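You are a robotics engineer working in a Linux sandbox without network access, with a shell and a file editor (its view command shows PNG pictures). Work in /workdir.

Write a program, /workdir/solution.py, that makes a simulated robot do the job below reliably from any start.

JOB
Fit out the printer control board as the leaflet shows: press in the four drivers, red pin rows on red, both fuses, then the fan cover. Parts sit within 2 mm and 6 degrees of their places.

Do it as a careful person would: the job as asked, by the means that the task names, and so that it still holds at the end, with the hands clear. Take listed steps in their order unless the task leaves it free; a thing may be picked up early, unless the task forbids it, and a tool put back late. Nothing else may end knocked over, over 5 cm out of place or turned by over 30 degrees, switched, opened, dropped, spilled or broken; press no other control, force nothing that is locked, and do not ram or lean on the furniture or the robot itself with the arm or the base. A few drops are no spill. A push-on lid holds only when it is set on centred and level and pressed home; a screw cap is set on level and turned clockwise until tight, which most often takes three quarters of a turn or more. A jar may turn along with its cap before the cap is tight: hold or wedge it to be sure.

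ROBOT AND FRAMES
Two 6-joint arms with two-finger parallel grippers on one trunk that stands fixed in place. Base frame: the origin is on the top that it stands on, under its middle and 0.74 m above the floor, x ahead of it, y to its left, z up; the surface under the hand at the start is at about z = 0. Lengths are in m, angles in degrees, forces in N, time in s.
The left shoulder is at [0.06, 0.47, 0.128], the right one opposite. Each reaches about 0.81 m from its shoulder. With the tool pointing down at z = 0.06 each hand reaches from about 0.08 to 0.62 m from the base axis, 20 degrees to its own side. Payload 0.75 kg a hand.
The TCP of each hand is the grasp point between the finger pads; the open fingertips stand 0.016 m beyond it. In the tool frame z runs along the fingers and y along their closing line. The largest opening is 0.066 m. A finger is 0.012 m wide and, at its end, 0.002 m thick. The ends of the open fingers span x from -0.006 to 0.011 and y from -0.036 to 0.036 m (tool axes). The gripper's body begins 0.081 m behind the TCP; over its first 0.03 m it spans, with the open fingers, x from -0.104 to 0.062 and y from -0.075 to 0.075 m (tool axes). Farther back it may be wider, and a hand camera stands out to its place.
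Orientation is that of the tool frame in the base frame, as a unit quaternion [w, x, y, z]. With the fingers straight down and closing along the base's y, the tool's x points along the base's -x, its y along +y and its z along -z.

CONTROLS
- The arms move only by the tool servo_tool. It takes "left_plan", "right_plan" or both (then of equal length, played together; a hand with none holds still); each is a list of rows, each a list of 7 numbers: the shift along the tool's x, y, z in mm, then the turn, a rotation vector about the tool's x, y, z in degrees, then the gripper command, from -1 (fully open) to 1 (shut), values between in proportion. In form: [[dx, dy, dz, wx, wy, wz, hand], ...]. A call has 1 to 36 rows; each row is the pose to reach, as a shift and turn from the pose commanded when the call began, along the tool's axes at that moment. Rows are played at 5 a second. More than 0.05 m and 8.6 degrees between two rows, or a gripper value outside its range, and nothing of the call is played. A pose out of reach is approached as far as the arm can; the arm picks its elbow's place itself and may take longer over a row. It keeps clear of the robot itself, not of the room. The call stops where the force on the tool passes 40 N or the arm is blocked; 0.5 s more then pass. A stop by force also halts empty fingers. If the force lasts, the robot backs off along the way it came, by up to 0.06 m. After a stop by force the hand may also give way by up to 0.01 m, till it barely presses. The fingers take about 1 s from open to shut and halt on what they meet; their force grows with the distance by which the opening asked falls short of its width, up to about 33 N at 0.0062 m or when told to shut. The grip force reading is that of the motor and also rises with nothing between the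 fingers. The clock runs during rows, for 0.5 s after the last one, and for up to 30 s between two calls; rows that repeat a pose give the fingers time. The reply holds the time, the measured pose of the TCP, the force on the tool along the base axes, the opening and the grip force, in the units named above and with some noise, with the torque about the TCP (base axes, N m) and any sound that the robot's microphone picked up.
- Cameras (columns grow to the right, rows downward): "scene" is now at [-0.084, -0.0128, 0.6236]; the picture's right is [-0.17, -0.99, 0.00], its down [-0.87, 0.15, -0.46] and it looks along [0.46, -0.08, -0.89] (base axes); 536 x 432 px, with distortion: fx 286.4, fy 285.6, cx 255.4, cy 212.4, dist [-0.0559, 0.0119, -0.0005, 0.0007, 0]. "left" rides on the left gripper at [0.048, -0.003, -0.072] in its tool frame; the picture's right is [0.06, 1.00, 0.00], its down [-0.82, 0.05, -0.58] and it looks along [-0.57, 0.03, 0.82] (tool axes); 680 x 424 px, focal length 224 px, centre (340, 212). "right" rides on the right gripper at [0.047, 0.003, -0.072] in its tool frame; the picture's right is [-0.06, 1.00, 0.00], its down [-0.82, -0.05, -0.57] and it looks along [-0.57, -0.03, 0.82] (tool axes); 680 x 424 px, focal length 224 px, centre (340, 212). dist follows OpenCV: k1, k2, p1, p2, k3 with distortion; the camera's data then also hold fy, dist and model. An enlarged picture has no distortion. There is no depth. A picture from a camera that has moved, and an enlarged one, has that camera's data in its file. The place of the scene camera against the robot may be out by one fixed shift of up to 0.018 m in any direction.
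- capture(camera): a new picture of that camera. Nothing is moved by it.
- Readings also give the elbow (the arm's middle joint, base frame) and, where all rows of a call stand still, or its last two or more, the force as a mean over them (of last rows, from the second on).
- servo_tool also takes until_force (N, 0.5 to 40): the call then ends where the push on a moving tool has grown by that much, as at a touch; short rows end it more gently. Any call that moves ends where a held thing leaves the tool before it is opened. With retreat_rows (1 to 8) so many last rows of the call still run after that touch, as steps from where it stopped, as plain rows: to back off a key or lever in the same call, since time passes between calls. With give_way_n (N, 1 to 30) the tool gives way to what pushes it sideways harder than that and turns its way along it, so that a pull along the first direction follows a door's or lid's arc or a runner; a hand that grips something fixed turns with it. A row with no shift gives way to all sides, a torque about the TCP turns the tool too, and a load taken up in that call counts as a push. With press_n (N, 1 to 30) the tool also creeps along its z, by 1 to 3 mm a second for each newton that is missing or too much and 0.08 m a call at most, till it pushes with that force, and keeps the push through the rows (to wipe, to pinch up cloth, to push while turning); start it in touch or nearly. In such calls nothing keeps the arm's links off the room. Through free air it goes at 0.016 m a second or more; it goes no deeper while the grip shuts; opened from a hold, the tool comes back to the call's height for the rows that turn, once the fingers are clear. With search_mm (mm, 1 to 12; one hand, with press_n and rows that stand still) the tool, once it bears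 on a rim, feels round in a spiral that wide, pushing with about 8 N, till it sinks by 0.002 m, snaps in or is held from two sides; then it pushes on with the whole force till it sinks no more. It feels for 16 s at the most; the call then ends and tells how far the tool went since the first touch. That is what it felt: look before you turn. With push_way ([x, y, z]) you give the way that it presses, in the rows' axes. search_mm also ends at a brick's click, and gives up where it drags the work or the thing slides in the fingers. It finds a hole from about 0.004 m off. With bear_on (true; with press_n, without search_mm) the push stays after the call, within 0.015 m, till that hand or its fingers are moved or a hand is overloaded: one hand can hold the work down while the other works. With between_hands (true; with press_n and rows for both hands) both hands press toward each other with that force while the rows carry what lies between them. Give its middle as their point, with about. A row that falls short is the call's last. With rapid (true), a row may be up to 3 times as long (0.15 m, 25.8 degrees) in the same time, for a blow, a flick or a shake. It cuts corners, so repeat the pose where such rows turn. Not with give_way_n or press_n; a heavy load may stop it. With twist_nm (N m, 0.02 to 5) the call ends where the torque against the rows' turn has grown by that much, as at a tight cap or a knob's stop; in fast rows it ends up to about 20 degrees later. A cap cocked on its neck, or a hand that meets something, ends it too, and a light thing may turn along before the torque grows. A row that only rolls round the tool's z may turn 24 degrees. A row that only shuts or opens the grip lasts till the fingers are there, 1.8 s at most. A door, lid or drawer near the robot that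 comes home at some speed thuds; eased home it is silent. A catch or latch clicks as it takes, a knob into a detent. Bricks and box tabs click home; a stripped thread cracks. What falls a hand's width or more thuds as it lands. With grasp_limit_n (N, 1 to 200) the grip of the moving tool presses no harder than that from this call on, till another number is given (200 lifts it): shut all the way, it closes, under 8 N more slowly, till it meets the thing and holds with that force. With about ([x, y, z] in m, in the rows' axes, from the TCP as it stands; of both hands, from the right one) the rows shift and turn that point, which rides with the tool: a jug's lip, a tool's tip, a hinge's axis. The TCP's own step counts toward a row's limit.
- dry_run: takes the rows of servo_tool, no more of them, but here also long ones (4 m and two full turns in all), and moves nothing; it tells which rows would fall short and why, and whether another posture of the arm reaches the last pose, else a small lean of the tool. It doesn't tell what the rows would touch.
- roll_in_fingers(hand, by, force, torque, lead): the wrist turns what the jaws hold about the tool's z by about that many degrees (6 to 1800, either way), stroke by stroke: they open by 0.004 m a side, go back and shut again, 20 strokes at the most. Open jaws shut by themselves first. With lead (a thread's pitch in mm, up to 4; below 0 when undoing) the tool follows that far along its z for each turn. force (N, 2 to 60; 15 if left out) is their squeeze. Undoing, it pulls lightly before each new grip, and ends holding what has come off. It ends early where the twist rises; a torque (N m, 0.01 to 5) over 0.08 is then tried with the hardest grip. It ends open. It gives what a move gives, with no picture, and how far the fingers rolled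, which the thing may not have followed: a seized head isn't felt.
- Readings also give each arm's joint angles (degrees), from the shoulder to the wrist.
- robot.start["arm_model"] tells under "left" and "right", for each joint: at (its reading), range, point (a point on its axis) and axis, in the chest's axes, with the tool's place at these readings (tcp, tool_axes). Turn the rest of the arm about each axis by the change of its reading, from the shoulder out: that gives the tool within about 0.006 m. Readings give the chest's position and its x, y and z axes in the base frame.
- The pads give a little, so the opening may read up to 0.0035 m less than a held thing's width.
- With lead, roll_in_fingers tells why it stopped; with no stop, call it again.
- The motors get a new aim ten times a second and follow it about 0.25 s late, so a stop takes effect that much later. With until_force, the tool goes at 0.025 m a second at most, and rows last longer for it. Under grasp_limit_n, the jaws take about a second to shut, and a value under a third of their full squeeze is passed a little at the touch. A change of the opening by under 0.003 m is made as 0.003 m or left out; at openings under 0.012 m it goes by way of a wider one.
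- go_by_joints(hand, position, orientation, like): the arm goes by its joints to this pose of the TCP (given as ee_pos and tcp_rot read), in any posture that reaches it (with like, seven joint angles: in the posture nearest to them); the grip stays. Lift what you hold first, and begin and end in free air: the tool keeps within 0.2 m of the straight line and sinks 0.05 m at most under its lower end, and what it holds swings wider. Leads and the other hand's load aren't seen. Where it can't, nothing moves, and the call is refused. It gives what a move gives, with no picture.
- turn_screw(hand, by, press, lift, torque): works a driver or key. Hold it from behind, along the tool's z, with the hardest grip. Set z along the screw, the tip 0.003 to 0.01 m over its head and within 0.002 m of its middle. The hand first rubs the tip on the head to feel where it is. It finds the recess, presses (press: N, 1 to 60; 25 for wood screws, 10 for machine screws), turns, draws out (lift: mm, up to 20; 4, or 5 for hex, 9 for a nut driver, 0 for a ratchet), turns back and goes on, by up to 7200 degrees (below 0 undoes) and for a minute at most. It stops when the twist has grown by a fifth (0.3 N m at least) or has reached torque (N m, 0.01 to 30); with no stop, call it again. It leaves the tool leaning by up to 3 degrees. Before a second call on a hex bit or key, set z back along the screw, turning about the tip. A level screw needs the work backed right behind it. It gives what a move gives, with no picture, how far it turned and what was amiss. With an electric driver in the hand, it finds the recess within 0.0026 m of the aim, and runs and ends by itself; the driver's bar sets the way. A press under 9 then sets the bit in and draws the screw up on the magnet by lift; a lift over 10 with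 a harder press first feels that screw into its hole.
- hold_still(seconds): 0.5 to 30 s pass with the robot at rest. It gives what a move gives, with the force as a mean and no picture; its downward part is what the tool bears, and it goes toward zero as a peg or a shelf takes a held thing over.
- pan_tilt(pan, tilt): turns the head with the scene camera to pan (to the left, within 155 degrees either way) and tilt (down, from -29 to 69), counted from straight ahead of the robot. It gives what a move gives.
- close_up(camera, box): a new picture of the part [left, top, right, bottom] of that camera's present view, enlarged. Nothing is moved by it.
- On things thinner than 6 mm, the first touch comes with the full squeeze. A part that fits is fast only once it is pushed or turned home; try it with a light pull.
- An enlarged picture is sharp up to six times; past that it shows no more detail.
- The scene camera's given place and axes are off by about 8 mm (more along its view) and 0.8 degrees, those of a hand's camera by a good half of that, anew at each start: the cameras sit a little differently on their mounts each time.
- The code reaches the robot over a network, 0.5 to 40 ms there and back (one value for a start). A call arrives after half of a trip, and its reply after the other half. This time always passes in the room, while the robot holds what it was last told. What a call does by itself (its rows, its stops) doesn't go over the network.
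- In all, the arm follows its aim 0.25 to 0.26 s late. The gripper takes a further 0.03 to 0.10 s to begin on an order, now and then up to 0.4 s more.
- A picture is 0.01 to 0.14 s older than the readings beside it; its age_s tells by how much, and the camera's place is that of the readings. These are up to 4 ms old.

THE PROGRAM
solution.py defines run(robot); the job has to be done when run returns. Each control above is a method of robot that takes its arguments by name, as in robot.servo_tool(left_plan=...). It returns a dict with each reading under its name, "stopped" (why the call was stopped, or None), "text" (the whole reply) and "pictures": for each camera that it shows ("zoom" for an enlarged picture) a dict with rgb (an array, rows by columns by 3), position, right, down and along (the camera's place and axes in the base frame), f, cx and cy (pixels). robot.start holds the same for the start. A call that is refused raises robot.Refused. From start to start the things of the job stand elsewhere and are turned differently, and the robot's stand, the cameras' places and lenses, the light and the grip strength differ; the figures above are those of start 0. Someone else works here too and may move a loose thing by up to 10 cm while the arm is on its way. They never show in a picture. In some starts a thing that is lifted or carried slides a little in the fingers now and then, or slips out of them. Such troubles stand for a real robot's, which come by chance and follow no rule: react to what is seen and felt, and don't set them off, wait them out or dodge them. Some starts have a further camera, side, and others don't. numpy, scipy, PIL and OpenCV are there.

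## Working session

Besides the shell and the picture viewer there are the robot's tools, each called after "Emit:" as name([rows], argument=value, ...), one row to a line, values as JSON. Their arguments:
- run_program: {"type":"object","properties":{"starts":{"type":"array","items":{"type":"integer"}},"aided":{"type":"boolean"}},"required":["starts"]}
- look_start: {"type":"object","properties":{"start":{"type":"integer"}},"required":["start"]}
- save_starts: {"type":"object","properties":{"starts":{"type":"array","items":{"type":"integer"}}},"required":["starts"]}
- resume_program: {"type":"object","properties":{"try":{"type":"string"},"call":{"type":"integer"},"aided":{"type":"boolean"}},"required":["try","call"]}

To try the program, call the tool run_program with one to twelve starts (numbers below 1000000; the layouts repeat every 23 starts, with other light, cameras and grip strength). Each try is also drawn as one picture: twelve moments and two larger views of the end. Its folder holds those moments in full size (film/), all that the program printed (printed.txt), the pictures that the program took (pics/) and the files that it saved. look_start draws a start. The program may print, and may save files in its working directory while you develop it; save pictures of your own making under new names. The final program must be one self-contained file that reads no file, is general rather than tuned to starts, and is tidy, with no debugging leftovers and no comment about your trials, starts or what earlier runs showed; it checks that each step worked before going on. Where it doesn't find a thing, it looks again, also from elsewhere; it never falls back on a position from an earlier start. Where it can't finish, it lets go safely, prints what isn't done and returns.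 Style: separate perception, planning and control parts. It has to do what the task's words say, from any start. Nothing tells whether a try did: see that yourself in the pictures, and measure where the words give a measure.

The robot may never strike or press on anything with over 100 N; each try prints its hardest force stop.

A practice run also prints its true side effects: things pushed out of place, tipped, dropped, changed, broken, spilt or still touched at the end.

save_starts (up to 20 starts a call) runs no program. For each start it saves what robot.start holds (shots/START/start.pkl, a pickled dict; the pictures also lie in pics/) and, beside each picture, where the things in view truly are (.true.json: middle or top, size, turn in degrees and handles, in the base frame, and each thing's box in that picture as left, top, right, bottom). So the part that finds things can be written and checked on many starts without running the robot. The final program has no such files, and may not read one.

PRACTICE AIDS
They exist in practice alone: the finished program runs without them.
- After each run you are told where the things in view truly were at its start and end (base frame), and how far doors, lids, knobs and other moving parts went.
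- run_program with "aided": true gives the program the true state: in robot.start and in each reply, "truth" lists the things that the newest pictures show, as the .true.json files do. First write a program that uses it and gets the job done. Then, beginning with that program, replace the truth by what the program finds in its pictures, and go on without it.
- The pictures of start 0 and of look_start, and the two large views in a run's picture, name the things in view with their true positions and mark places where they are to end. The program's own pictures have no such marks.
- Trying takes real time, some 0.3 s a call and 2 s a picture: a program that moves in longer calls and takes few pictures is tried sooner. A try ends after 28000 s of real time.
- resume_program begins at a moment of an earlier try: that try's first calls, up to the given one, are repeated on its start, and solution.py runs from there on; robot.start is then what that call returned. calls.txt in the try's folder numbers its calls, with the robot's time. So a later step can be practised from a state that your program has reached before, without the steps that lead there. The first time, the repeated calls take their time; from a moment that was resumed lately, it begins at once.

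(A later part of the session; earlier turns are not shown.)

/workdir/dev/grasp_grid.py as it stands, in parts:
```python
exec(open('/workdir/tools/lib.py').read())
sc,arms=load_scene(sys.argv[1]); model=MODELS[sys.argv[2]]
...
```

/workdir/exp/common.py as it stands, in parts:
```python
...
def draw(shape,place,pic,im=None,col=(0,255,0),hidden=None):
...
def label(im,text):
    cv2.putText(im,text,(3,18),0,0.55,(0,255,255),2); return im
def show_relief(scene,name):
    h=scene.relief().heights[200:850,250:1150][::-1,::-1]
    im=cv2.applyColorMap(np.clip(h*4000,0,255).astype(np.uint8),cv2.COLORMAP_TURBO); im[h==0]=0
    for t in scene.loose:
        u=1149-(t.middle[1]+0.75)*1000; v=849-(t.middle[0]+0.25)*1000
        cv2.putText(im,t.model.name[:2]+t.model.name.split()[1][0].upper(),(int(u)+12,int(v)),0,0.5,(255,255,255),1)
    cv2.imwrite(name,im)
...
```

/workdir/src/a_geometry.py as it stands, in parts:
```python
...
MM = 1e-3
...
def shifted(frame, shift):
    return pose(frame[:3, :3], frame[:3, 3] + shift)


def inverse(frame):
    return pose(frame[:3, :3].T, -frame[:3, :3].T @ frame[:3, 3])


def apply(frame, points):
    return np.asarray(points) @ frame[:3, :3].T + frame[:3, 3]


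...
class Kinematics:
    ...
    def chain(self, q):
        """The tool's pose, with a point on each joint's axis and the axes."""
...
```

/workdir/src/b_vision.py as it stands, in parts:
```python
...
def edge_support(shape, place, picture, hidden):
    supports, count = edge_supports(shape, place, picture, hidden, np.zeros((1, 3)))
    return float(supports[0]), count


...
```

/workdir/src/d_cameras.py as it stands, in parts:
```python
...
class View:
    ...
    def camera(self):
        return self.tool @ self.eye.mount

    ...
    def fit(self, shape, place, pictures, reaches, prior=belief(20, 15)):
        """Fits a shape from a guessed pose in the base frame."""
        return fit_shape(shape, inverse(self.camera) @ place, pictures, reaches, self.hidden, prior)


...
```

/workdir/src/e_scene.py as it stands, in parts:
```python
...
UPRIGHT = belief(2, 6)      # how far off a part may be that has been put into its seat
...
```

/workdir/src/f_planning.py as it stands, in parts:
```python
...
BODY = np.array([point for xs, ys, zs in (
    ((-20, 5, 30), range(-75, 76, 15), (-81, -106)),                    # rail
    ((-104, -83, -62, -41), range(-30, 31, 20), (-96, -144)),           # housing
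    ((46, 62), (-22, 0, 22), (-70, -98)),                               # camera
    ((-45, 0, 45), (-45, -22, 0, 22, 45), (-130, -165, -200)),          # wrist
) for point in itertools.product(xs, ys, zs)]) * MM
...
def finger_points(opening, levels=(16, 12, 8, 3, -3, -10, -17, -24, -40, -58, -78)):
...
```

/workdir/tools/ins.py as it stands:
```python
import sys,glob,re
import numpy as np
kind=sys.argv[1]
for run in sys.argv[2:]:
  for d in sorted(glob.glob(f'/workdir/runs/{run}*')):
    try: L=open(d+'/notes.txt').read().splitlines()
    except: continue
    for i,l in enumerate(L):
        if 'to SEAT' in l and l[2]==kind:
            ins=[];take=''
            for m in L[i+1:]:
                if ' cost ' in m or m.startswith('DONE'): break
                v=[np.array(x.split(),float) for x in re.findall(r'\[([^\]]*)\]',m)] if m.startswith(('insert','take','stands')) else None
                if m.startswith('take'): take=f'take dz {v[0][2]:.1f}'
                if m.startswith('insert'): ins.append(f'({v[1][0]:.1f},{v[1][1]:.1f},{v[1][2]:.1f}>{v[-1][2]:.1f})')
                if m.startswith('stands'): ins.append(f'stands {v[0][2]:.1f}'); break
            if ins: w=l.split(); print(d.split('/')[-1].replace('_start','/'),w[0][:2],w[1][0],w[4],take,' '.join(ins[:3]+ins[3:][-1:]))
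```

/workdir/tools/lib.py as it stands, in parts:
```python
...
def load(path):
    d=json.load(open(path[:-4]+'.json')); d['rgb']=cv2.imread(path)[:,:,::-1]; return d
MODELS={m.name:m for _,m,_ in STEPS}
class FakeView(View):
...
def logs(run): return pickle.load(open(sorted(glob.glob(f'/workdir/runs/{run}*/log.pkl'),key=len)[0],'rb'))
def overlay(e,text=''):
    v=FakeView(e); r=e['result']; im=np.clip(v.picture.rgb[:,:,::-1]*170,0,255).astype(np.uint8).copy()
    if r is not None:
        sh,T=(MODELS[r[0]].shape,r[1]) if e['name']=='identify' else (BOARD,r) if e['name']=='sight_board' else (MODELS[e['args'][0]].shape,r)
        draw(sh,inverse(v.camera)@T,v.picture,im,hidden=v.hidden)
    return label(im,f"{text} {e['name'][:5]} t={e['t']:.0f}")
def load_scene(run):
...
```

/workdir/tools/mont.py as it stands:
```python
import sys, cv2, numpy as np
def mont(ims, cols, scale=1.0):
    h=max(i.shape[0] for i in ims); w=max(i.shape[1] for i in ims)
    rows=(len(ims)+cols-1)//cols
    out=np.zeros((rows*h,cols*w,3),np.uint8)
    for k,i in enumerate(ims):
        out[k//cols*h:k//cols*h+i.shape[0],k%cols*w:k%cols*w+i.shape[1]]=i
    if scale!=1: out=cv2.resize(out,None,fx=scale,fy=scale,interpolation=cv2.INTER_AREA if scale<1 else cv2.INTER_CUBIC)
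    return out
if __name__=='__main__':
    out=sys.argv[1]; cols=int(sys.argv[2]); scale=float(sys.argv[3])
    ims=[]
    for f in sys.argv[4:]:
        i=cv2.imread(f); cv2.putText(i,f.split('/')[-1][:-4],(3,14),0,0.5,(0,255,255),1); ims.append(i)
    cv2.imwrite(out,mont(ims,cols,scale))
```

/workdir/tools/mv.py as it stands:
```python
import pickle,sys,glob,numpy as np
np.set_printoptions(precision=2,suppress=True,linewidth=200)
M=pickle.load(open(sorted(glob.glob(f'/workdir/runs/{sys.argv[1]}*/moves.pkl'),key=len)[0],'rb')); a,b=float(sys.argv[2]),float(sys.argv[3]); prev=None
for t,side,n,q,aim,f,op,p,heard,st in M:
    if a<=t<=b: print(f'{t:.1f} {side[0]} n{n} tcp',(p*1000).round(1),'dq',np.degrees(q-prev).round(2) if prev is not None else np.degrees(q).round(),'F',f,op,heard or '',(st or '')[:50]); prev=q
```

View /workdir/runs/049_start29/film.png

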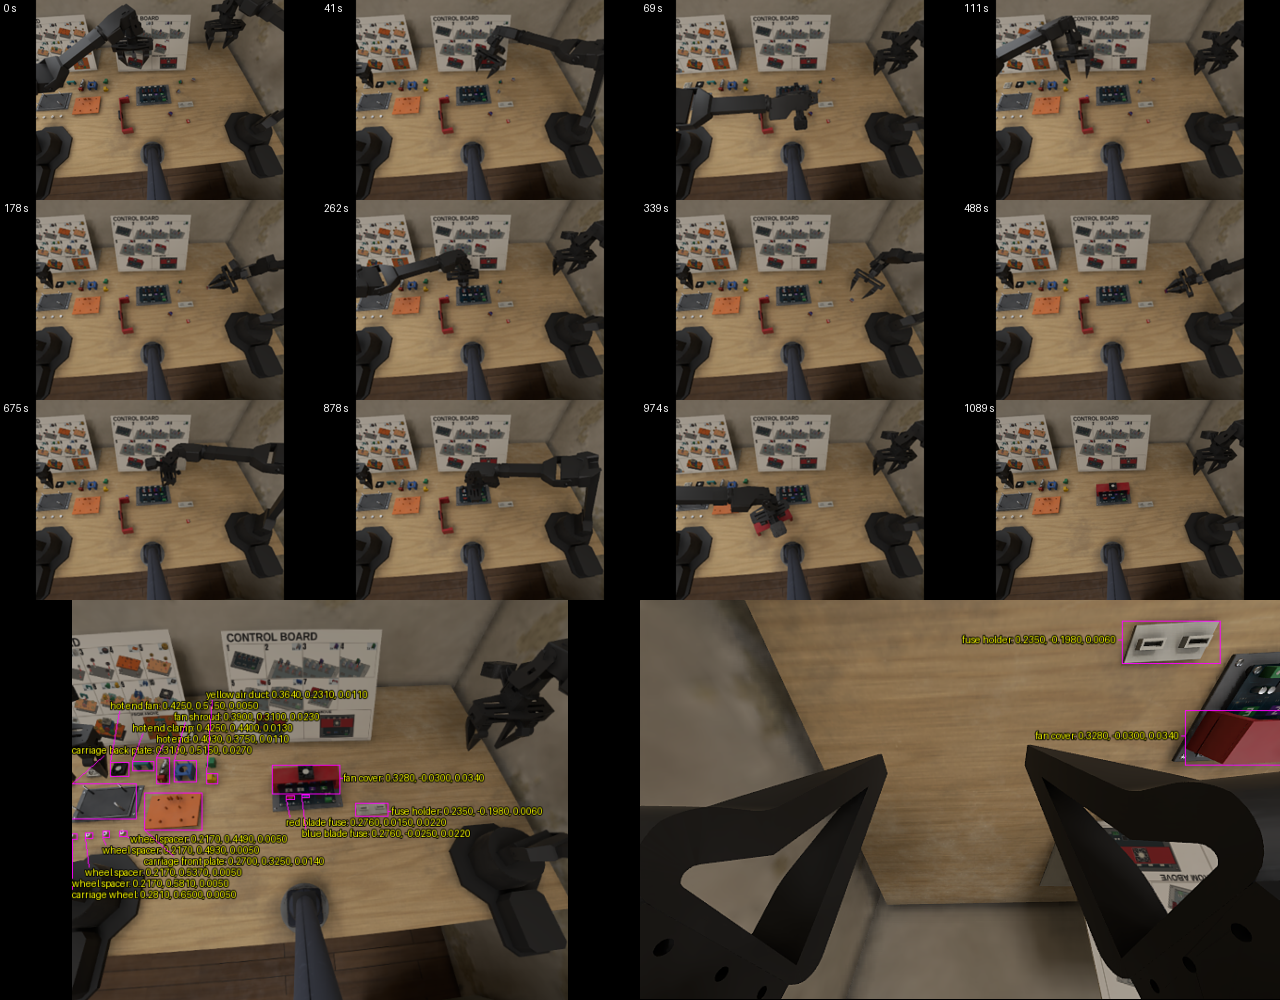

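```bash
cd /workdir; python3 tools/ins.py F 049 | cut -c1-200; python3 tools/ins.py D 049 | cut -c1-200; python3 tools/ins.py C 049 | cut -c1-200; grep -h "^left \[\?-\?[0-9]" runs/049*/notes.txt | tr '\n' ' '; grep -c "^press" runs/049*/notes.txt; grep -E "PICK|TRAVEL|PRESS|TROUBLE" runs/049*/notes.txt | cut -c1-160
```

```text
049/24 re r -43->44 take dz 0.8 (-0.1,-0.0,6.3>4.0) stands 3.1
049/24 bl r -35->52 take dz 0.8 (0.5,0.2,5.5>4.4) stands 2.4
049/25 re r -43->44 take dz 0.8 (0.1,-0.3,6.2>4.0) stands 3.1
049/25 bl r -43->44 take dz 0.8 (-0.1,0.1,5.5>3.8) stands 2.2
049/26 re r -31->56 take dz 0.8 (0.7,-0.1,5.7>2.9) stands 3.1
049/26 bl r -43->44 take dz 0.8 (1.1,0.1,5.9>4.2) stands 2.7
049/28 re r -43->44 take dz 0.7 (0.3,0.2,5.4>2.6) stands 1.6
049/28 bl r -43->44 take dz 0.9 (-0.5,0.2,6.0>3.4) stands 1.4
049/28 bl l -43->44 take dz 0.8 (0.2,0.1,5.9>3.7) stands 2.3
049/29 re r -43->44 take dz 0.7 (-0.7,0.5,7.3>2.8) stands 2.0
049/29 bl r -43->44 take dz 0.9 (-0.7,0.3,5.2>4.3) stands 3.2
049/30 re l -43->44 take dz 0.8 (0.0,-0.7,5.0>1.9) stands 3.0
049/30 bl r -43->44 take dz 0.9 (-0.2,-0.1,6.4>3.5) stands 2.4
049/32 re r -43->44 take dz 0.7 (0.2,0.1,6.2>4.2) stands 3.3
049/32 bl r -43->44 take dz 0.8 (-0.3,0.1,5.9>4.0) stands 2.7
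049/33 re l -43->44 take dz 0.8 (-1.1,-0.5,6.3>6.2) (0.9,0.0,4.9>0.7) (-1.0,-0.7,6.4>6.3) stands 2.4
049/33 bl r -43->44 take dz 0.8 (-0.1,0.0,3.7>3.1) stands 2.4
049/24 wh r 12->12 take dz 0.9 (-0.1,-0.4,1.1>1.1) stands 1.8
049/24 wh r 12->12 take dz 0.9 (-0.1,-0.0,1.7>1.7) stands 1.6
049/24 pu r 12->12 take dz 0.8 (-0.3,-0.2,1.3>1.3) stands 2.0
049/24 gr r 12->12 take dz 0.9 (-0.4,-0.4,2.4>2.4) stands 1.8
049/25 wh r 12->12 take dz 0.9 (-0.4,-0.0,1.6>1.6) stands 1.9
049/25 wh r 12->12 take dz 0.9 (-0.2,-0.5,2.2>2.2) stands 1.9
049/25 pu r 12->12 take dz 0.8 (-0.3,-0.3,2.2>2.2) stands 2.6
049/25 gr r 12->12 take dz 0.8 (0.1,-0.4,1.6>1.6) stands 1.8
049/26 wh r 12->12 take dz 0.9 (-0.1,-0.5,1.0>1.0) stands 1.5
049/26 wh r 12->12 take dz 0.9 (-0.2,-1.0,1.0>1.0) stands 1.4
049/26 pu r 12->12 take dz 0.8 (-0.3,-0.6,1.0>1.0) stands 1.9
049/26 gr r 12->12 take dz 0.8 (-0.6,-0.4,1.4>1.4) stands 2.0
049/28 wh r 12->12 take dz 0.9 (0.0,-0.5,1.3>1.3) stands 1.5
049/28 wh r 12->12 take dz 0.8 (-0.4,-1.0,1.8>1.8) stands 1.6
049/28 pu r 12->12 take dz 0.8 (0.1,0.6,1.7>1.7) stands 2.5
049/28 gr r 12->12 take dz 0.9 (-0.2,0.1,1.6>1.6) stands 1.8
049/29 wh r 12->12 take dz 0.9 (0.1,-0.6,1.7>1.7) stands 2.4
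049/29 wh r 12->12 take dz 0.9 (0.2,-0.8,2.2>2.2) stands 2.0
049/29 pu r 12->12 take dz 0.8 (0.1,1.3,5.8>2.2) stands 1.9
049/29 gr r 12->12 take dz 0.9 (-0.1,0.3,4.5>0.8) stands 1.8
049/30 wh r 16->16 take dz 0.9 (-0.1,-0.7,1.1>1.1) stands 2.5
049/30 wh l 12->12 take dz 0.9 (0.2,0.5,1.4>1.4) stands 2.4
049/30 pu r 8->8 take dz 0.8 (0.0,-0.5,1.1>1.1) stands 2.6
049/30 gr r 12->12 take dz 0.9 (-0.1,-0.1,2.3>2.3) stands 1.6
049/32 wh r 12->12 take dz 0.9 (-0.2,0.1,2.2>2.2) stands 1.7
049/32 wh r 12->12 take dz 0.9 (-0.6,-0.2,1.6>1.6) stands 1.8
049/32 pu r 12->12 take dz 0.9 (0.1,0.0,2.1>2.1) stands 1.7
049/32 gr r 12->12 take dz 0.9 (-0.5,-0.3,1.3>1.3) stands 1.7
049/33 wh r 12->12 take dz 0.9 (-0.5,-1.1,2.3>2.3) stands 1.7
049/33 wh r 12->12 take dz 0.9 (0.1,0.9,6.5>6.4) (0.3,0.8,6.6>6.5) (0.2,1.7,6.4>6.3) stands 1.9
049/33 pu r 12->12 take dz 0.8 (-0.0,-0.7,1.8>1.8) stands 2.5
049/33 gr r 12->12 take dz 0.8 (-0.8,-1.0,1.5>1.5) stands 2.0
049/24 fa r 16->16 take dz 0.8 (0.4,0.8,1.9>1.9) stands 1.1
049/25 fa l -50->40 take dz 0.8 (0.6,-1.3,11.9>5.8) (0.2,0.4,13.7>12.4) (1.0,-1.5,12.2>9.5) stands 1.5
049/26 fa r 12->12 take dz 0.8 (-0.6,-0.6,1.9>1.9) stands 0.8
049/28 fa l -50->40 take dz 0.9 (-0.3,0.5,1.9>1.9) stands 1.4
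049/29 fa r 12->12 take dz 0.8 (0.2,-0.3,1.6>1.6) stands 1.2
049/30 fa l -46->44 take dz 0.8 (1.1,-0.7,1.8>1.8) stands 1.5
049/32 fa r 12->12 take dz 0.6 (1.5,-0.3,4.8>4.2) stands 1.1
049/33 fa r 12->12 take dz 0.6 (0.6,0.4,2.4>2.4) stands 0.8
left -0.303 left -0.248 left -0.322 left -0.521 left -0.487 left -0.676 left 0.132 left 0.204 left 0.44 left 0.907 left 0.348 left -0.567 left 0.061 left 1.679 left -0.337 left -0.293 left -0.76 left -0.547 left -1.434 left -1.752 left -0.794 left -0.283 left -0.172 left 1.773 left 2.03 left -1.266 left 1.055 left 2.095 left 0.532 left 0.774 left -1.177 left -1.17 left -0.369 left -2.205 left -0.989 left 0.029 left -0.053 left -0.31 left -0.381 left -1.445 left -0.687 left 0.723 left -0.7 left -0.228 left -0.615 left -0.543 left -1.262 left -1.345 left -0.142 left -0.373 left -0.117 left 0.511 left 0.341 left -0.995 left 0.096 left 0.676 runs/049_start24/notes.txt:9
runs/049_start25/notes.txt:9
runs/049_start26/notes.txt:9
runs/049_start28/notes.txt:9
runs/049_start29/notes.txt:9
runs/049_start30/notes.txt:9
runs/049_start32/notes.txt:9
runs/049_start33/notes.txt:9
runs/049_start24/notes.txt:TROUBLE 1108.8 the right arm stopped: stopped in row 8 (right hand): the held thing left the tool; the commanded pose is now the meas
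runs/049_start28/notes.txt:TROUBLE 297.3 the white driver is not where it was
runs/049_start30/notes.txt:TROUBLE 1202.1 the left arm stopped: stopped in row 8 (left hand): the held thing left the tool; the commanded pose is now the measur
runs/049_start32/notes.txt:TROUBLE 499.9 the right arm stopped: stopped in row 2 (right hand): the held thing left the tool; the commanded pose is now the measu
```

```bash
cd /workdir; awk '/^blF.*to SEAT/{f=1} f' runs/049_start28/notes.txt | awk '/^DONE blue/{exit} {print}' | cut -c1-170 | grep -v "^board\|^held\|^again" | head -40; echo; awk '/^reF.*to SEAT/{f=1} f' runs/049_start33/notes.txt | awk '/^DONE red/{exit} {print}' | cut -c1-170 | head -60
```

```text
blF(404,-299,2.2;-86,87) right grip0 tilt -43->44 to SEAT cost 2.95
take 0.867 [0.87 0.87 0.87] [-0.64 -0.21 -0.17] [-0.01 -0.03 -0.08]
cover 9.318 6.213 [ 0.75 -0.47  0.51] 927.9
pick miss opening 0.018
miss [0. 0.] 0.035
insert [0. 0. 0.] [-0.52  0.22  5.95] [-0.5  -0.06  5.14] [-1.17  0.17  3.44] None
after [-0.65  0.23  3.55] [ 1.34 -0.1  -0.5 ]
stands [-4.8  -0.93  1.39] [-0.07 -0.58  2.64]
blF(288,-26,23.2;3,1) left grip0 tilt -49->39 to blF(150,60,2.2;20,87) cost 5.96
take 0.568 [0.57 0.57 0.57] [ 0.21  0.09 -0.05] [ 0.04 -0.01 -1.12]
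cover 16.317 14.484 [ 0.06 -0.18 -1.25] 989.0
pick miss opening 0.018
down [-0.51  0.4  -0.16]
blF(149,60,2.2;21,87) left grip0 tilt -43->44 to SEAT cost 2.95
take 0.85 [0.85 0.85 0.85] [-0.3   0.28 -0.23] [-0.01  0.   -0.11]
cover 9.318 13.92 [ 0.3   0.11 -1.54] 1035.1
pick miss opening 0.018
miss [0. 0.] 0.093
insert [0. 0. 0.] [0.18 0.11 5.88] [-0.02  0.48  5.48] [-0.8   0.65  3.71] None
after [-0.99  0.57  3.88] [-0.54  1.78  0.34]
stands [0.29 0.7  2.3 ] [-0.75  2.93 -0.48]
press [292.95 -25.04  25.58] [ 0.18 -0.4  -0.8  -4.78 -5.07] 19 True 0.004 [-0.51 -0.45 -5.07]
stands [-0.66  0.1   1.46] [-0.5   0.52  0.52]
press [291.98 -25.59  32.2 ] [-0.13 -0.52 -0.58 -0.49] 16 True 0.0 [-0.17 -0.59 -0.49]
left 1.055
stands [-0.57  0.01  0.99] [ 0.23 -0.74  0.21]

reF(150,151,2.2;80,87) left grip0 tilt -43->44 to SEAT cost 3.41
again 2.811 0.326
take 0.817 [0.82 0.82 0.82] [ 0.24  0.1  -0.29] [ 0.12  0.01 -0.06]
cover 9.318 14.753 [ 0.07  0.39 -1.36] 838.9
pick miss opening 0.018
held 0.018 0.943 [ 0.41 -0.02  0.23] [-0.04  0.09  0.14]
held 0.018 0.79 [-0.06 -0.01 -0.01] [0.01 0.07 0.15]
board 0.85 321 [-1.   -0.86  0.14] [-0.03 -0.13  0.01]
held 0.018 0.764 [-0.03 -0.    0.02] [ 0.    0.25 -0.04]
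board 0.77 249 [-0.69 -0.93  0.16] [-0.06 -0.06  0.09]
miss [0. 0.] 0.148
insert [0. 0. 0.] [-1.15 -0.51  6.31] [-0.84 -0.81  6.38] [-0.61 -0.65  6.2 ] None
held 0.018 0.759 [-0.15  0.08  0.05] [-0.06 -0.3   0.38]
board 0.85 319 [-0.65 -0.88  0.25] [-0.05 -0.12  0.02]
held 0.018 0.765 [-0.02 -0.02 -0.01] [-0.05 -0.09  0.1 ]
board 0.78 235 [-0.68 -0.87  0.13] [-0.07 -0.07  0.09]
miss [0. 0.] 0.231
insert [0. 0. 0.] [0.88 0.02 4.9 ] [0.92 0.08 4.4 ] [0.96 0.26 0.72] None
held 0.018 0.653 [-0.21 -0.39 -0.4 ] [ 0.15  0.39 -1.53]
after [1.13 0.83 1.17] [ 1.43 -1.34  0.84]
held 0.018 0.689 [ 0.14 -0.09 -0.21] [ 0.28  0.86 -1.59]
board 0.85 300 [-0.72 -0.84  0.09] [-0.04 -0.11  0.04]
held 0.018 0.757 [ 0.05 -0.01 -0.12] [ 0.21  0.57 -0.87]
board 0.72 225 [-0.72 -0.87  0.08] [-0.08 -0.07  0.1 ]
miss [1.2 0. ] 0.596
insert [0. 0. 0.] [-0.99 -0.65  6.39] [-1.02 -0.46  6.29] [-1.   -0.43  6.27] None
held 0.018 0.786 [-0.08  0.13 -0.06] [0.03 0.22 0.19]
board 0.82 278 [-0.71 -0.68  0.23] [-0.05 -0.13  0.02]
held 0.018 0.763 [-0.01 -0.02  0.01] [0.03 0.23 0.33]
board 0.81 244 [-0.73 -0.66  0.27] [-0.08 -0.05  0.07]
miss [-1.2  0. ] 0.09
insert [0. 0. 0.] [1.15 0.98 4.34] [1.36 0.77 3.65] None
held 0.018 0.72 [-0.05  0.04 -0.1 ] [ 0.04  0.43 -0.06]
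after [1.46 0.75 3.76] [-0.21 -0.6   0.39]
board 0.84 645 [ 0.29 -0.07  0.08] [0.01 0.26 0.01]
stands [-0.17 -0.58  2.41] [ 0.27 -1.08 -0.76]
press [281.68  18.13  26.69] [-0.51 -1.6  -4.4  -4.68] 16 True 0.004 [-0.12  0.2  -4.68]
board 0.84 538 [-0.14 -0.79  0.18] [ 0.18 -0.03  0.01]
stands [0.44 0.25 1.53] [ 0.86 -2.53 -0.48]
press [281.21  16.15  31.74] [-1.27 -1.26 -1.36 -1.36] 16 True 0.0 [-0.26  0.15 -1.36]
left -0.995
board 0.84 546 [-0.17 -0.43  0.08] [ 0.18 -0.02  0.03]
stands [0.35 0.2  0.64] [ 0.77 -0.7  -0.42]
```

```bash
cd /workdir; awk '/^blF.*to SEAT/{f=1} f' runs/049_start28/notes.txt | head -22 | cut -c1-150; ls runs/049_start28 | grep -E "^(take|seat|in)09[2-9]"; cat tools/at.py; python3 tools/mv.py 049_start28 938 965 | cut -c1-170
```

```text
blF(404,-299,2.2;-86,87) right grip0 tilt -43->44 to SEAT cost 2.95
again 0.863 0.529
take 0.867 [0.87 0.87 0.87] [-0.64 -0.21 -0.17] [-0.01 -0.03 -0.08]
cover 9.318 6.213 [ 0.75 -0.47  0.51] 927.9
pick miss opening 0.018
held 0.018 0.955 [-0.09 -0.45  0.01] [ 0.09  0.07 -0.35]
held 0.018 0.779 [-0.08 -0.01  0.16] [ 0.02  0.1  -0.05]
board 0.71 474 [ 0.23 -0.94  0.22] [-0.22 -0.18  0.04]
held 0.018 0.839 [-0.04 -0.01  0.04] [ 0.02  0.19 -0.01]
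board 0.72 348 [ 0.26 -0.9  -0.14] [-0.25 -0.13 -0.05]
miss [0. 0.] 0.035
insert [0. 0. 0.] [-0.52  0.22  5.95] [-0.5  -0.06  5.14] [-1.17  0.17  3.44] None
held 0.018 0.796 [-0.35  0.04  0.19] [-0.03 -0.83  0.28]
after [-0.65  0.23  3.55] [ 1.34 -0.1  -0.5 ]
board 0.82 352 [ 0.1  -0.1  -0.25] [ 0.06  0.17 -0.04]
stands [-4.8  -0.93  1.39] [-0.07 -0.58  2.64]
blF(288,-26,23.2;3,1) left grip0 tilt -49->39 to blF(150,60,2.2;20,87) cost 5.96
again 4.784 4.322
take 0.568 [0.57 0.57 0.57] [ 0.21  0.09 -0.05] [ 0.04 -0.01 -1.12]
cover 16.317 14.484 [ 0.06 -0.18 -1.25] 989.0
pick miss opening 0.018
held 0.018 0.758 [-2.3 -0.   1.1] [ 0.02 15.37 -0.8 ]
seat0938.jpg
seat0943.jpg
seat0966.jpg
take0928.jpg
take0989.jpg
import sys,re,glob,os,cv2
sys.path.insert(0,'/workdir/tools')
from mont import mont
d='/workdir/runs/'+sys.argv[1]; t0,t1=map(float,sys.argv[2:4]); kind=sys.argv[4] if len(sys.argv)>4 else ''
ims=[]; F=sorted((f for f in glob.glob(d+'/pics/*.png') if '/000_' not in f),key=lambda f:int(os.path.basename(f).split('_')[0]))
C=[l.split() for l in open(d+'/calls.txt')]; C=[w for w in C if w[3] in ('capture','close_up')]
print(len(F),len(C))
for w,f in zip(C,F):
    if t0<=float(w[1])<=t1 and (not kind or re.search(kind,os.path.basename(f))):
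        i=cv2.imread(f); cv2.putText(i,os.path.basename(f)[:-4]+' '+w[1],(3,18),0,0.6,(0,255,255),2); ims.append(i)
print(len(ims)); cv2.imwrite('/workdir/v/a.png',mont(ims[:12],3 if len(ims)>4 else 2,0.66 if len(ims)>4 else 1))
938.4 r n23 tcp [277.2 -27.5  81.8] dq [ 80.  26.  93. -51.  66. 104.] F [ 0.3 -0.8  3.1] 0.0181  
942.1 r n9 tcp [280.9 -26.2  48.2] dq [-0.32  3.62  1.4  -2.8  -3.36  4.54] F [-0.6  0.6  4. ] 0.0181  
942.9 r n1 tcp [281.1 -25.1  47.6] dq [-0.03  0.04  0.05 -0.2  -0.42  0.08] F [-0.3  3.8 -1.8] 0.0181  
944.9 r n1 tcp [281.2 -25.3  47.8] dq [-0.01 -0.04  0.03  0.   -0.    0.1 ] F [ 1.9  5.7 -0.7] 0.0181  
945.6 r n1 tcp [281.2 -25.4  47.8] dq [-0.   -0.01  0.01  0.    0.01  0.  ] F [0.7 5.5 0. ] 0.0181  
946.4 r n1 tcp [281.1 -25.3  47.8] dq [ 0.01 -0.    0.02 -0.03 -0.01 -0.04] F [0.  2.5 0.1] 0.0181  
947.1 r n1 tcp [282.1 -24.6  48.7] dq [-0.01 -0.01  0.   -0.5  -0.09  0.81] F [ 0.6  3.4 -0.5] 0.0181  
947.9 r n1 tcp [281.3 -24.9  47.9] dq [ 0.02  0.05 -0.04  0.34  0.07 -0.64] F [ 0.4  2.3 -0.5] 0.0181  
948.6 r n1 tcp [281.2 -24.7  47.5] dq [-0.    0.01  0.04 -0.02 -0.14  0.27] F [-0.2  0.3  2.9] 0.0181  
949.4 r n1 tcp [280.8 -25.4  46.1] dq [ 0.07  0.17  0.05 -0.05  0.18  0.3 ] F [-2.1 -2.8  6.3] 0.0181  
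950.1 r n1 tcp [280.7 -25.5  45.2] dq [ 0.02  0.11  0.02 -0.05 -0.01 -0.27] F [ 0.8 -1.3  5.8] 0.0181  
951.0 r n1 tcp [280.6 -25.4  44.3] dq [ 0.03  0.18 -0.1   0.02  0.09 -0.45] F [-1.3 -6.9  5.2] 0.0181  
951.8 r n1 tcp [280.6 -25.4  44.1] dq [ 0.01  0.02  0.03 -0.06 -0.03  0.21] F [-2.6 -4.5  8.5] 0.0181  
952.5 r n1 tcp [280.7 -25.7  43.3] dq [-0.07  0.04 -0.    0.19 -0.07  0.2 ] F [1.8 3.4 9.8] 0.0181  
953.2 r n1 tcp [280.3 -25.7  41.7] dq [-0.1  -0.01  0.14  0.35 -0.46  0.58] F [ 3.7  9.  13.6] 0.0181  
954.9 r n1 tcp [279.9 -25.5  41.4] dq [ 0.03  0.02 -0.    0.05 -0.05  0.28] F [0.2 2.9 0.6] 0.0181  
956.0 r n2 tcp [280.  -25.8  40.7] dq [-0.01 -0.    0.22 -0.23 -0.21  0.2 ] F [ 1.4  5.5 -0.9] 0.0279  
959.0 r n12 tcp [279.8 -26.2  83.2] dq [ 0.07 -4.37 -1.79  2.62  3.76 -5.56] F [ 0.1 -0.8 -5.6] 0.0279  
959.8 r n1 tcp [279.9 -26.1  83.6] dq [ 0.01 -0.03 -0.   -0.06  0.01  0.  ] F [ 0.9  3.2 -0.1] 0.0279  
961.1 r n2 tcp [280.  -26.2  83.7] dq [-0.   -0.01  0.01 -0.04  0.02  0.11] F [0.8 1.7 0.5] 0.0659  
```

```bash
cd /workdir; python3 tools/at.py 049_start28 926 990 zoom
```

```text
338 338
14
```

View /workdir/v/a.png

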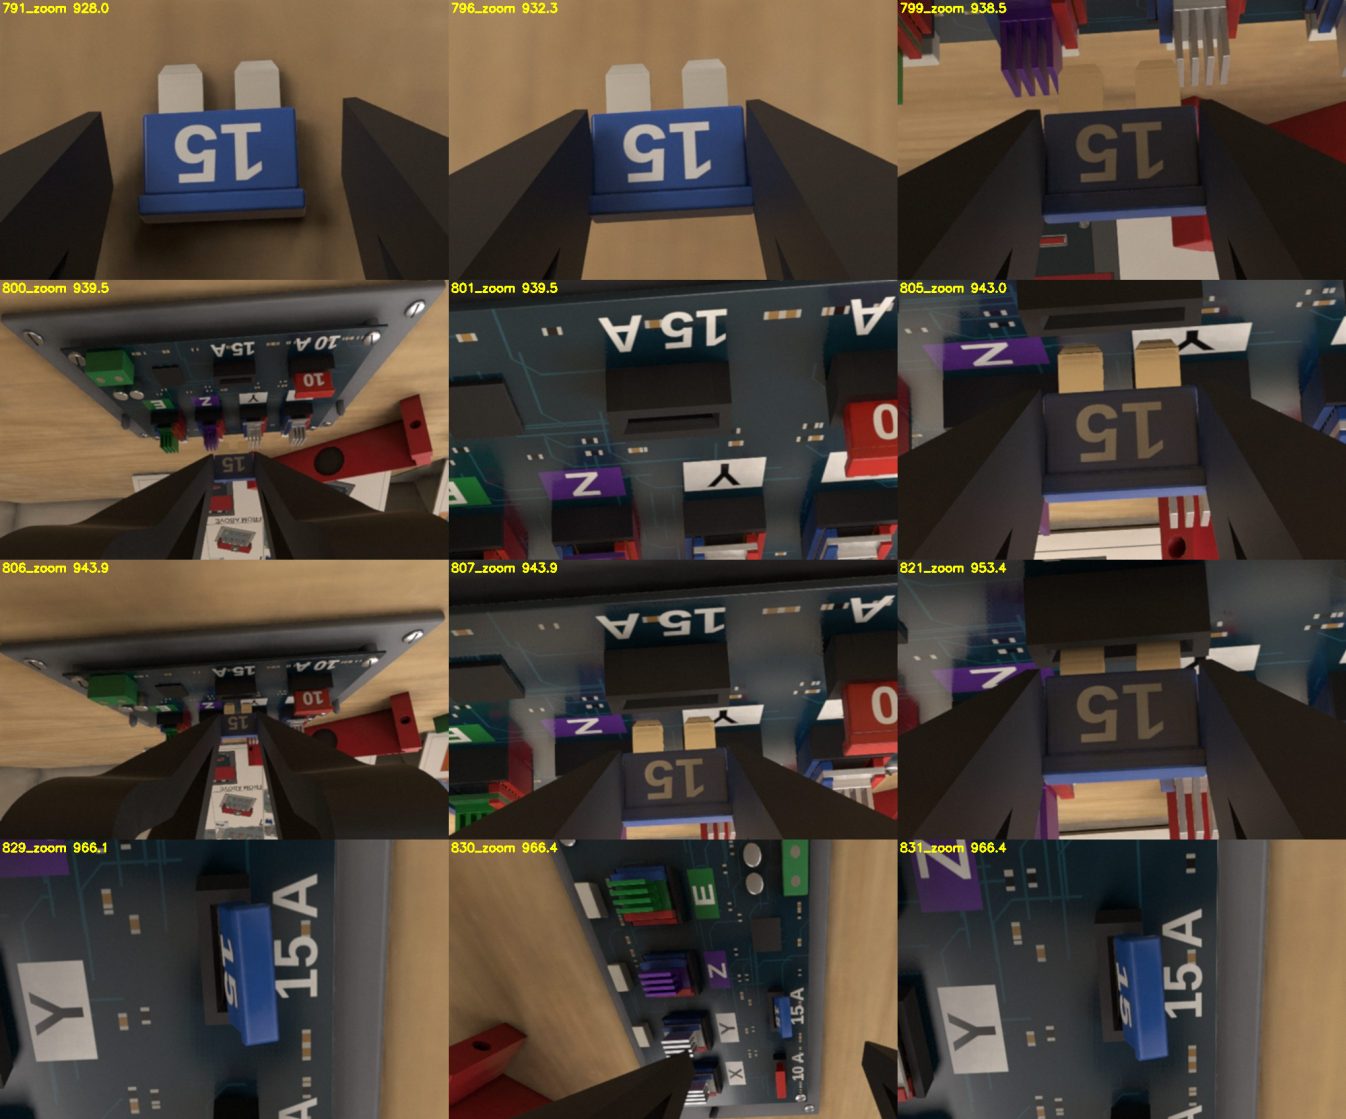

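```bash
cd /workdir; cat > dev/look1.py <<'E'
exec(open('/workdir/tools/lib.py').read())
L=[e for e in logs(sys.argv[1]) if float(sys.argv[2])<=e['t']<=float(sys.argv[3]) and e['name']=='track']
ims=[]
for e in L:
    ims.append(overlay(e))
    v=FakeView(e); m=MODELS[e['args'][0]]; g=e['args'][1]
    ims.append(label(draw(m.shape,inverse(v.camera)@g,v.picture,hidden=v.hidden),'guess'))
    print(e['t'],(e['result'][:3,3]-g[:3,3])*1000, edge_support(m.shape,inverse(v.camera)@e['result'],v.picture,v.hidden),edge_support(m.shape,inverse(v.camera)@g,v.picture,v.hidden))
    for dx in (-1,0,1):
      for dz in (-1,0,1):
        p=v.fit(m.shape,shifted(g,np.array([dx,0,dz])*MM),[v.picture],(2.5,2,1.5,1,1,.6,.4),UPRIGHT).place
        print(dx,dz,((v.camera@p)[:3,3]-g[:3,3])*1000,np.round(edge_support(m.shape,p,v.picture,v.hidden),2))
cv2.imwrite('v/a.png',mont(ims,2,1))
E
python3 dev/look1.py 049_start28 960 985
```

```text
966.0 [-4.68 -1.09 -0.85] (0.5552448700916531, np.float64(71.77074655852017)) (0.16329409182476415, np.float64(71.60503379842008))
-1 -1 [-1.88 -0.37 -1.17] [ 0.23 71.73]
-1 0 [-1.88 -0.62 -0.24] [ 0.24 71.81]
-1 1 [-1.95 -0.9   0.68] [ 0.23 71.6 ]
0 -1 [-1.37 -0.36 -1.15] [ 0.13 77.08]
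0 0 [-1.1  -0.61 -0.2 ] [ 0.19 71.77]
0 1 [-1.14 -0.78  0.69] [ 0.2  71.67]
1 -1 [ 0.88 -0.23 -1.07] [ 0.34 71.61]
1 0 [ 1.26 -0.47 -0.12] [ 0.14 71.57]
1 1 [ 1.3  -0.67  0.86] [ 0.11 71.5 ]
980.1 [ 1.03 -1.74  4.34] (0.7136293673931136, np.float64(121.79143446369886)) (0.07706680486730505, np.float64(122.04412858526834))
-1 -1 [-1.32  0.31 -1.02] [  0.25 121.93]
-1 0 [-0.98  0.17  0.01] [  0.09 121.92]
-1 1 [1.14 0.23 1.81] [ 0.33 97.7 ]
0 -1 [ 1.81 -0.19 -0.34] [ 0.26 97.82]
0 0 [ 1.53 -0.33  0.63] [ 0.3  97.76]
0 1 [ 1.31 -0.36  1.48] [ 0.32 97.58]
1 -1 [ 2.03 -1.17 -0.71] [ 0.37 97.66]
1 0 [ 1.77 -1.22  0.2 ] [ 0.4  97.49]
1 1 [ 1.56 -1.25  0.99] [ 0.43 97.31]
```

View /workdir/v/a.png

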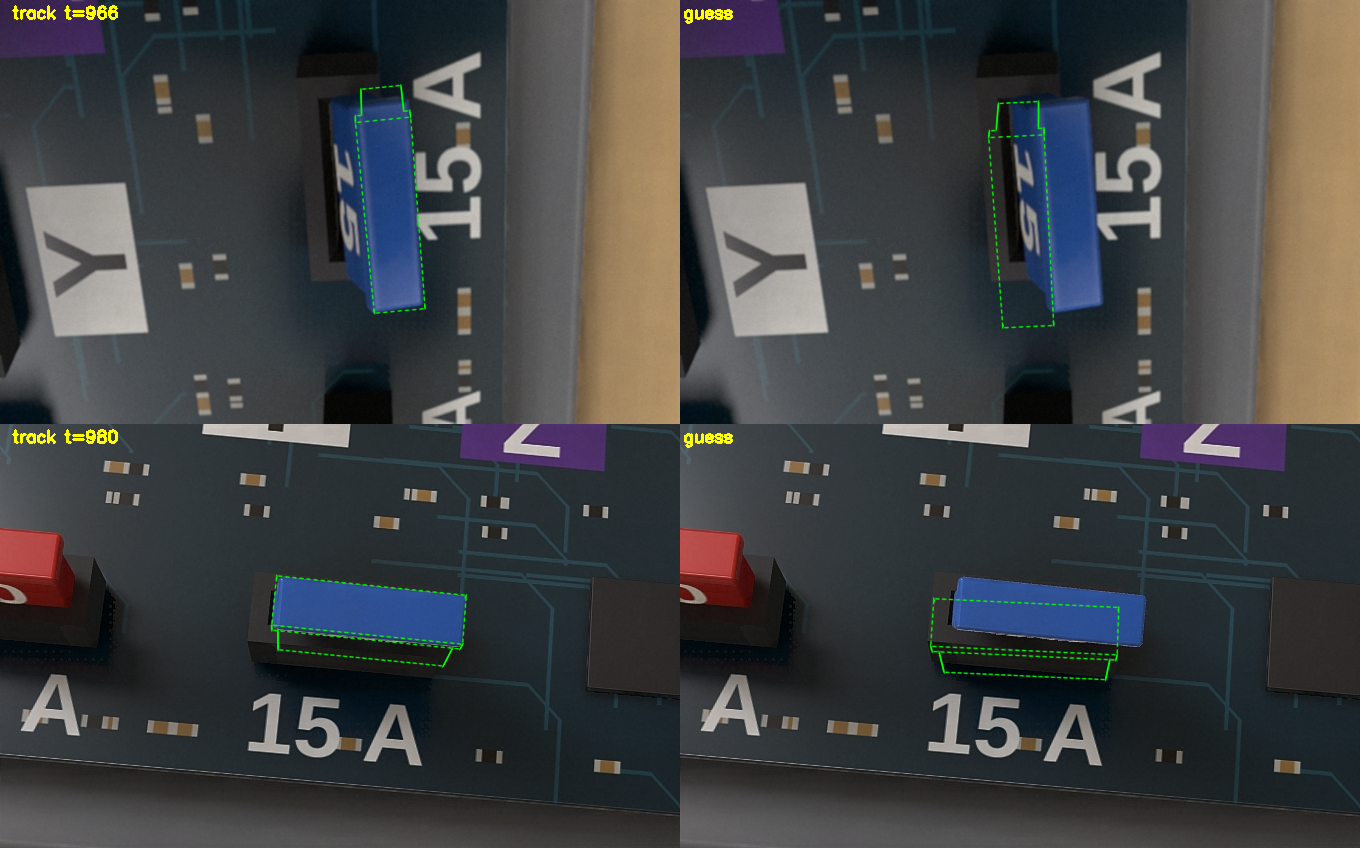

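```bash
cd /workdir; python3 - <<'E'
import json,glob
for f in sorted(glob.glob('shots/12/pics/*.true.json'))[:3]:
    d=json.load(open(f))
    d=d if isinstance(d,list) else d.get('things',d)
    for t in d:
        if 'leaflet' in t.get('name',''): print(f[-22:],t)
E
sed -n 1,200p src/a_geometry.py
```

```text
ics/000_left.true.json {'name': 'control board leaflet', 'centre': [0.612, -0.084, 0.133], 'size': [0.42, 0.193, 0.265], 'yaw': -90.0, 'tilt': 0, 'foot_top_z': [0.0, 0.265], 'box': [53, 248, 392, 424]}
cs/000_right.true.json {'name': 'control board leaflet', 'centre': [0.612, -0.084, 0.133], 'size': [0.42, 0.193, 0.265], 'yaw': -90.0, 'tilt': 0, 'foot_top_z': [0.0, 0.265], 'box': [286, 216, 552, 414]}
cs/000_scene.true.json {'name': 'control board leaflet', 'centre': [0.612, -0.084, 0.133], 'size': [0.42, 0.193, 0.265], 'yaw': -90.0, 'tilt': 0, 'foot_top_z': [0.0, 0.265], 'box': [161, 17, 314, 148]}
import copy
import functools
import itertools
import math
from dataclasses import dataclass, field

import cv2
import numpy as np
from scipy import ndimage
from scipy.optimize import least_squares
from scipy.spatial.transform import Rotation

MM = 1e-3
X, Y, Z = np.eye(3)


class Interrupted(Exception):
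    """A step did not go as planned; the job looks again and plans anew."""


# ======================================================================================
# Geometry: poses are 4x4 matrices, lengths are in metres, angles in radians
# ======================================================================================

def unit(v):
    v = np.asarray(v, float)
    return v / (np.linalg.norm(v, axis=-1, keepdims=True) + 1e-12)


def rot(vector):
    """The rotation matrix of a rotation vector."""
    return cv2.Rodrigues(np.asarray(vector, float).reshape(3, 1))[0]


def turn(axis, degrees):
    return rot(unit(axis) * math.radians(degrees))


def rotvec(matrix):
    return Rotation.from_matrix(matrix[:3, :3]).as_rotvec()


def pose(rotation=None, position=(0, 0, 0)):
    out = np.eye(4)
    if rotation is not None:
        out[:3, :3] = rotation
    out[:3, 3] = position
    return out


def shifted(frame, shift):
    return pose(frame[:3, :3], frame[:3, 3] + shift)


def inverse(frame):
    return pose(frame[:3, :3].T, -frame[:3, :3].T @ frame[:3, 3])


def apply(frame, points):
    return np.asarray(points) @ frame[:3, :3].T + frame[:3, 3]


def blend(a, b, share):
    """The pose that lies a share of the straight way from a to b."""
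    return pose(a[:3, :3] @ rot(share * rotvec(inverse(a) @ b)), a[:3, 3] + share * (b[:3, 3] - a[:3, 3]))


def gap(a, b):
    """Distance (m) and angle (degrees) between two poses."""
    return float(np.linalg.norm(a[:3, 3] - b[:3, 3])), math.degrees(np.linalg.norm(rotvec(inverse(a) @ b)))


def angle_between(a, b):
    return math.degrees(math.acos(np.clip(unit(a) @ unit(b), -1, 1)))


def align(a, b):
    """The least rotation that takes direction a to direction b."""
    return turn(np.cross(a, b), angle_between(a, b))


def axes_from(y, z):
    """Right-handed axes with this z, and y as near to the given one as may be."""
    z = unit(z)
    x = unit(np.cross(y, z))
    return np.column_stack([x, np.cross(z, x), z])


def pointing_down(position, yaw=0.0, tilt=0.0):
    """A tool pose. At yaw 0 the hand camera is toward the robot; a positive tilt lowers the camera's side."""
    return pose(turn(Z, yaw) @ np.diag([-1.0, 1.0, -1.0]) @ turn(Y, -tilt), position)


class Kinematics:
    """One arm: waist, shoulder, elbow, forearm roll, wrist pitch and wrist roll."""

    USED = [0, 1, 3, 4, 5, 6]

    def __init__(self, model, chest):
        points = np.array(model["point"])[self.USED] + chest
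        axes = np.array(model["axis"])[self.USED]
        tcp = np.array(model["tcp"]) + chest
        self.shoulder = points[1]
        self.upper, self.fore, self.tool = (np.linalg.norm(a - b) for a, b in (
            (points[2], points[1]), (points[4], points[2]), (tcp, points[4])))
        self.signs = np.sign([axes[0, 2], 1, 1, axes[3] @ (points[4] - points[2]), 1, axes[5] @ (tcp - points[4])])
        at = self.from_reading(model["at"])
        outward = np.array([math.cos(at[0]), math.sin(at[0]), 0])
        self.crank = math.atan2((points[2] - points[1]) @ outward, points[2, 2] - points[1, 2]) - at[1]
        self.limits = np.sort(np.radians(np.array(model["range"])[self.USED]) * self.signs[:, None], axis=1)

    def from_reading(self, degrees):
        return np.radians(np.array(degrees)[self.USED]) * self.signs

    def to_reading(self, q):
        return np.insert(np.degrees(q * self.signs), 2, 0.0).tolist()

    def chain(self, q):
        """The tool's pose, with a point on each joint's axis and the axes."""
        waist = rot(Z * q[0])
        elbow = self.shoulder + self.upper * (waist @ rot(Y * (q[1] + self.crank)))[:, 2]
        fore = waist @ rot(Y * (q[1] + q[2]))
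        wrist = elbow + self.fore * fore[:, 2]
        rolled = fore @ rot(Z * q[3])
        tool = rolled @ rot(Y * q[4]) @ rot(Z * q[5])
        points = np.array([self.shoulder, self.shoulder, elbow, wrist, wrist, wrist])
        axes = np.array([Z, waist[:, 1], waist[:, 1], fore[:, 2], rolled[:, 1], tool[:, 2]])
        return pose(tool, wrist + self.tool * tool[:, 2]), points, axes

    def forward(self, q):
        return self.chain(q)[0]

    def jacobian(self, q):
        tool, points, axes = self.chain(q)
        return np.vstack([np.cross(axes, tool[:3, 3] - points).T, axes.T])

    def refine(self, q, tool):
        """The joint angles near q that give a tool pose."""
        now = self.forward(q)
        miss = np.concatenate([tool[:3, 3] - now[:3, 3], rotvec(tool @ inverse(now))])
        weights = np.array([12.0, 12.0, 12.0, 1.0, 1.0, 1.0])
        jacobian = self.jacobian(q) * weights[:, None]
        return q + np.linalg.solve(jacobian.T @ jacobian + np.eye(6), jacobian.T @ (weights * miss))

    def solve(self, tools):
        """Joint angles (elbow up, wrist bent) for one tool pose or many, and the room left to the nearest limit."""
        reach = tools[..., :3, 3] - self.tool * tools[..., :3, 2] - self.shoulder
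        bend = np.arccos(np.clip((np.sum(reach ** 2, -1) - self.upper ** 2 - self.fore ** 2)
                                 / (2 * self.upper * self.fore), -1, 1))
        lean = np.arctan2(np.hypot(reach[..., 0], reach[..., 1]), reach[..., 2]) - np.arctan2(
            self.fore * np.sin(bend), self.upper + self.fore * np.cos(bend))
        heading = np.arctan2(reach[..., 1], reach[..., 0])
        c, s, down, up = np.cos(heading), np.sin(heading), np.sin(lean + bend), np.cos(lean + bend)
        fore = np.stack([c * up, s * up, -down, -s, c, 0 * c, c * down, s * down, up], -1)
        rest = fore.reshape(c.shape + (3, 3)) @ tools[..., :3, :3]
        pitch = np.arccos(np.clip(rest[..., 2, 2], -1, 1))
        q = np.stack([heading, lean - self.crank, bend + self.crank, np.arctan2(rest[..., 1, 2], rest[..., 0, 2]),
                      pitch, np.arctan2(rest[..., 2, 1], -rest[..., 2, 0])], -1)
        room = np.minimum(q - self.limits[:, 0], self.limits[:, 1] - q).min(-1)
        return q, np.minimum(room, np.minimum(bend - 0.3, pitch - 0.15))
```

```bash
cd /workdir; cat > dev/leaf.py <<'E'
exec(open('/workdir/tools/lib.py').read())
run=sys.argv[1]
sc,arms=load_scene(run); A={a.side:a for a in arms}
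M=pickle.load(open(f'runs/{run}/moves.pkl','rb'))
out=[]
for t,side,n,q,aim,F,op,p,h,r in M:
    a=A[side]; tool,pts,ax=a.kinematics.chain(q+a.offsets)
    P=np.vstack([apply(tool,BODY),apply(tool,finger_points(op))])
    d=(0.52+np.clip(P[:,2],0,0.265)/1.4-P[:,0])+ (P[:,2]>0.27)*1.0
    i=d.argmin(); out.append((d[i],t,side,P[i]*1000,i,np.linalg.norm(F)))
for o in sorted(out,key=lambda o:o[0])[:10]: print(round(o[0]*1000),*o[1:])
show_relief(sc,'v/a.png')
E
python3 dev/leaf.py 047_start58; grep -i "leaflet" runs/047_start58/printed.txt | head -3; python3 - <<'E'
import json,glob
for f in sorted(glob.glob('/workdir/shots/*/pics/*.true.json')):
    d=json.load(open(f))
    for t in d:
        if 'head leaflet' in t.get('name',''): print(f.split('/')[3],t['centre'],t['size'],t['yaw'])
E
```

```text
-17 2062.6 left [573.24 290.44  51.37] 158 13.065221008463652
-14 2670.0 left [570.56 291.13  50.93] 158 8.863407922464136
-8 1716.6 left [564.88 290.39  51.54] 158 11.291589790636214
10 1604.4 left [595.26 275.19 119.32] 72 12.617844506887854
11 1903.1 left [594.08 216.78 118.96] 66 13.037254312162512
18 1998.4 left [585.48 249.92 117.06] 72 12.375782803523986
18 3044.6 left [540.12 338.94  53.89] 166 4.2391036788453285
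20 1679.3 left [585.13 251.35 118.92] 72 12.666885963013957
26 2075.5 left [580.56 319.83 120.58] 72 3.4481879299133333
27 1742.6 left [578.86 320.5  119.94] 72 5.070502933634887Traceback (most recent call last):
  File "<stdin>", line 5, in <module>
AttributeError: 'str' object has no attribute 'get'
```

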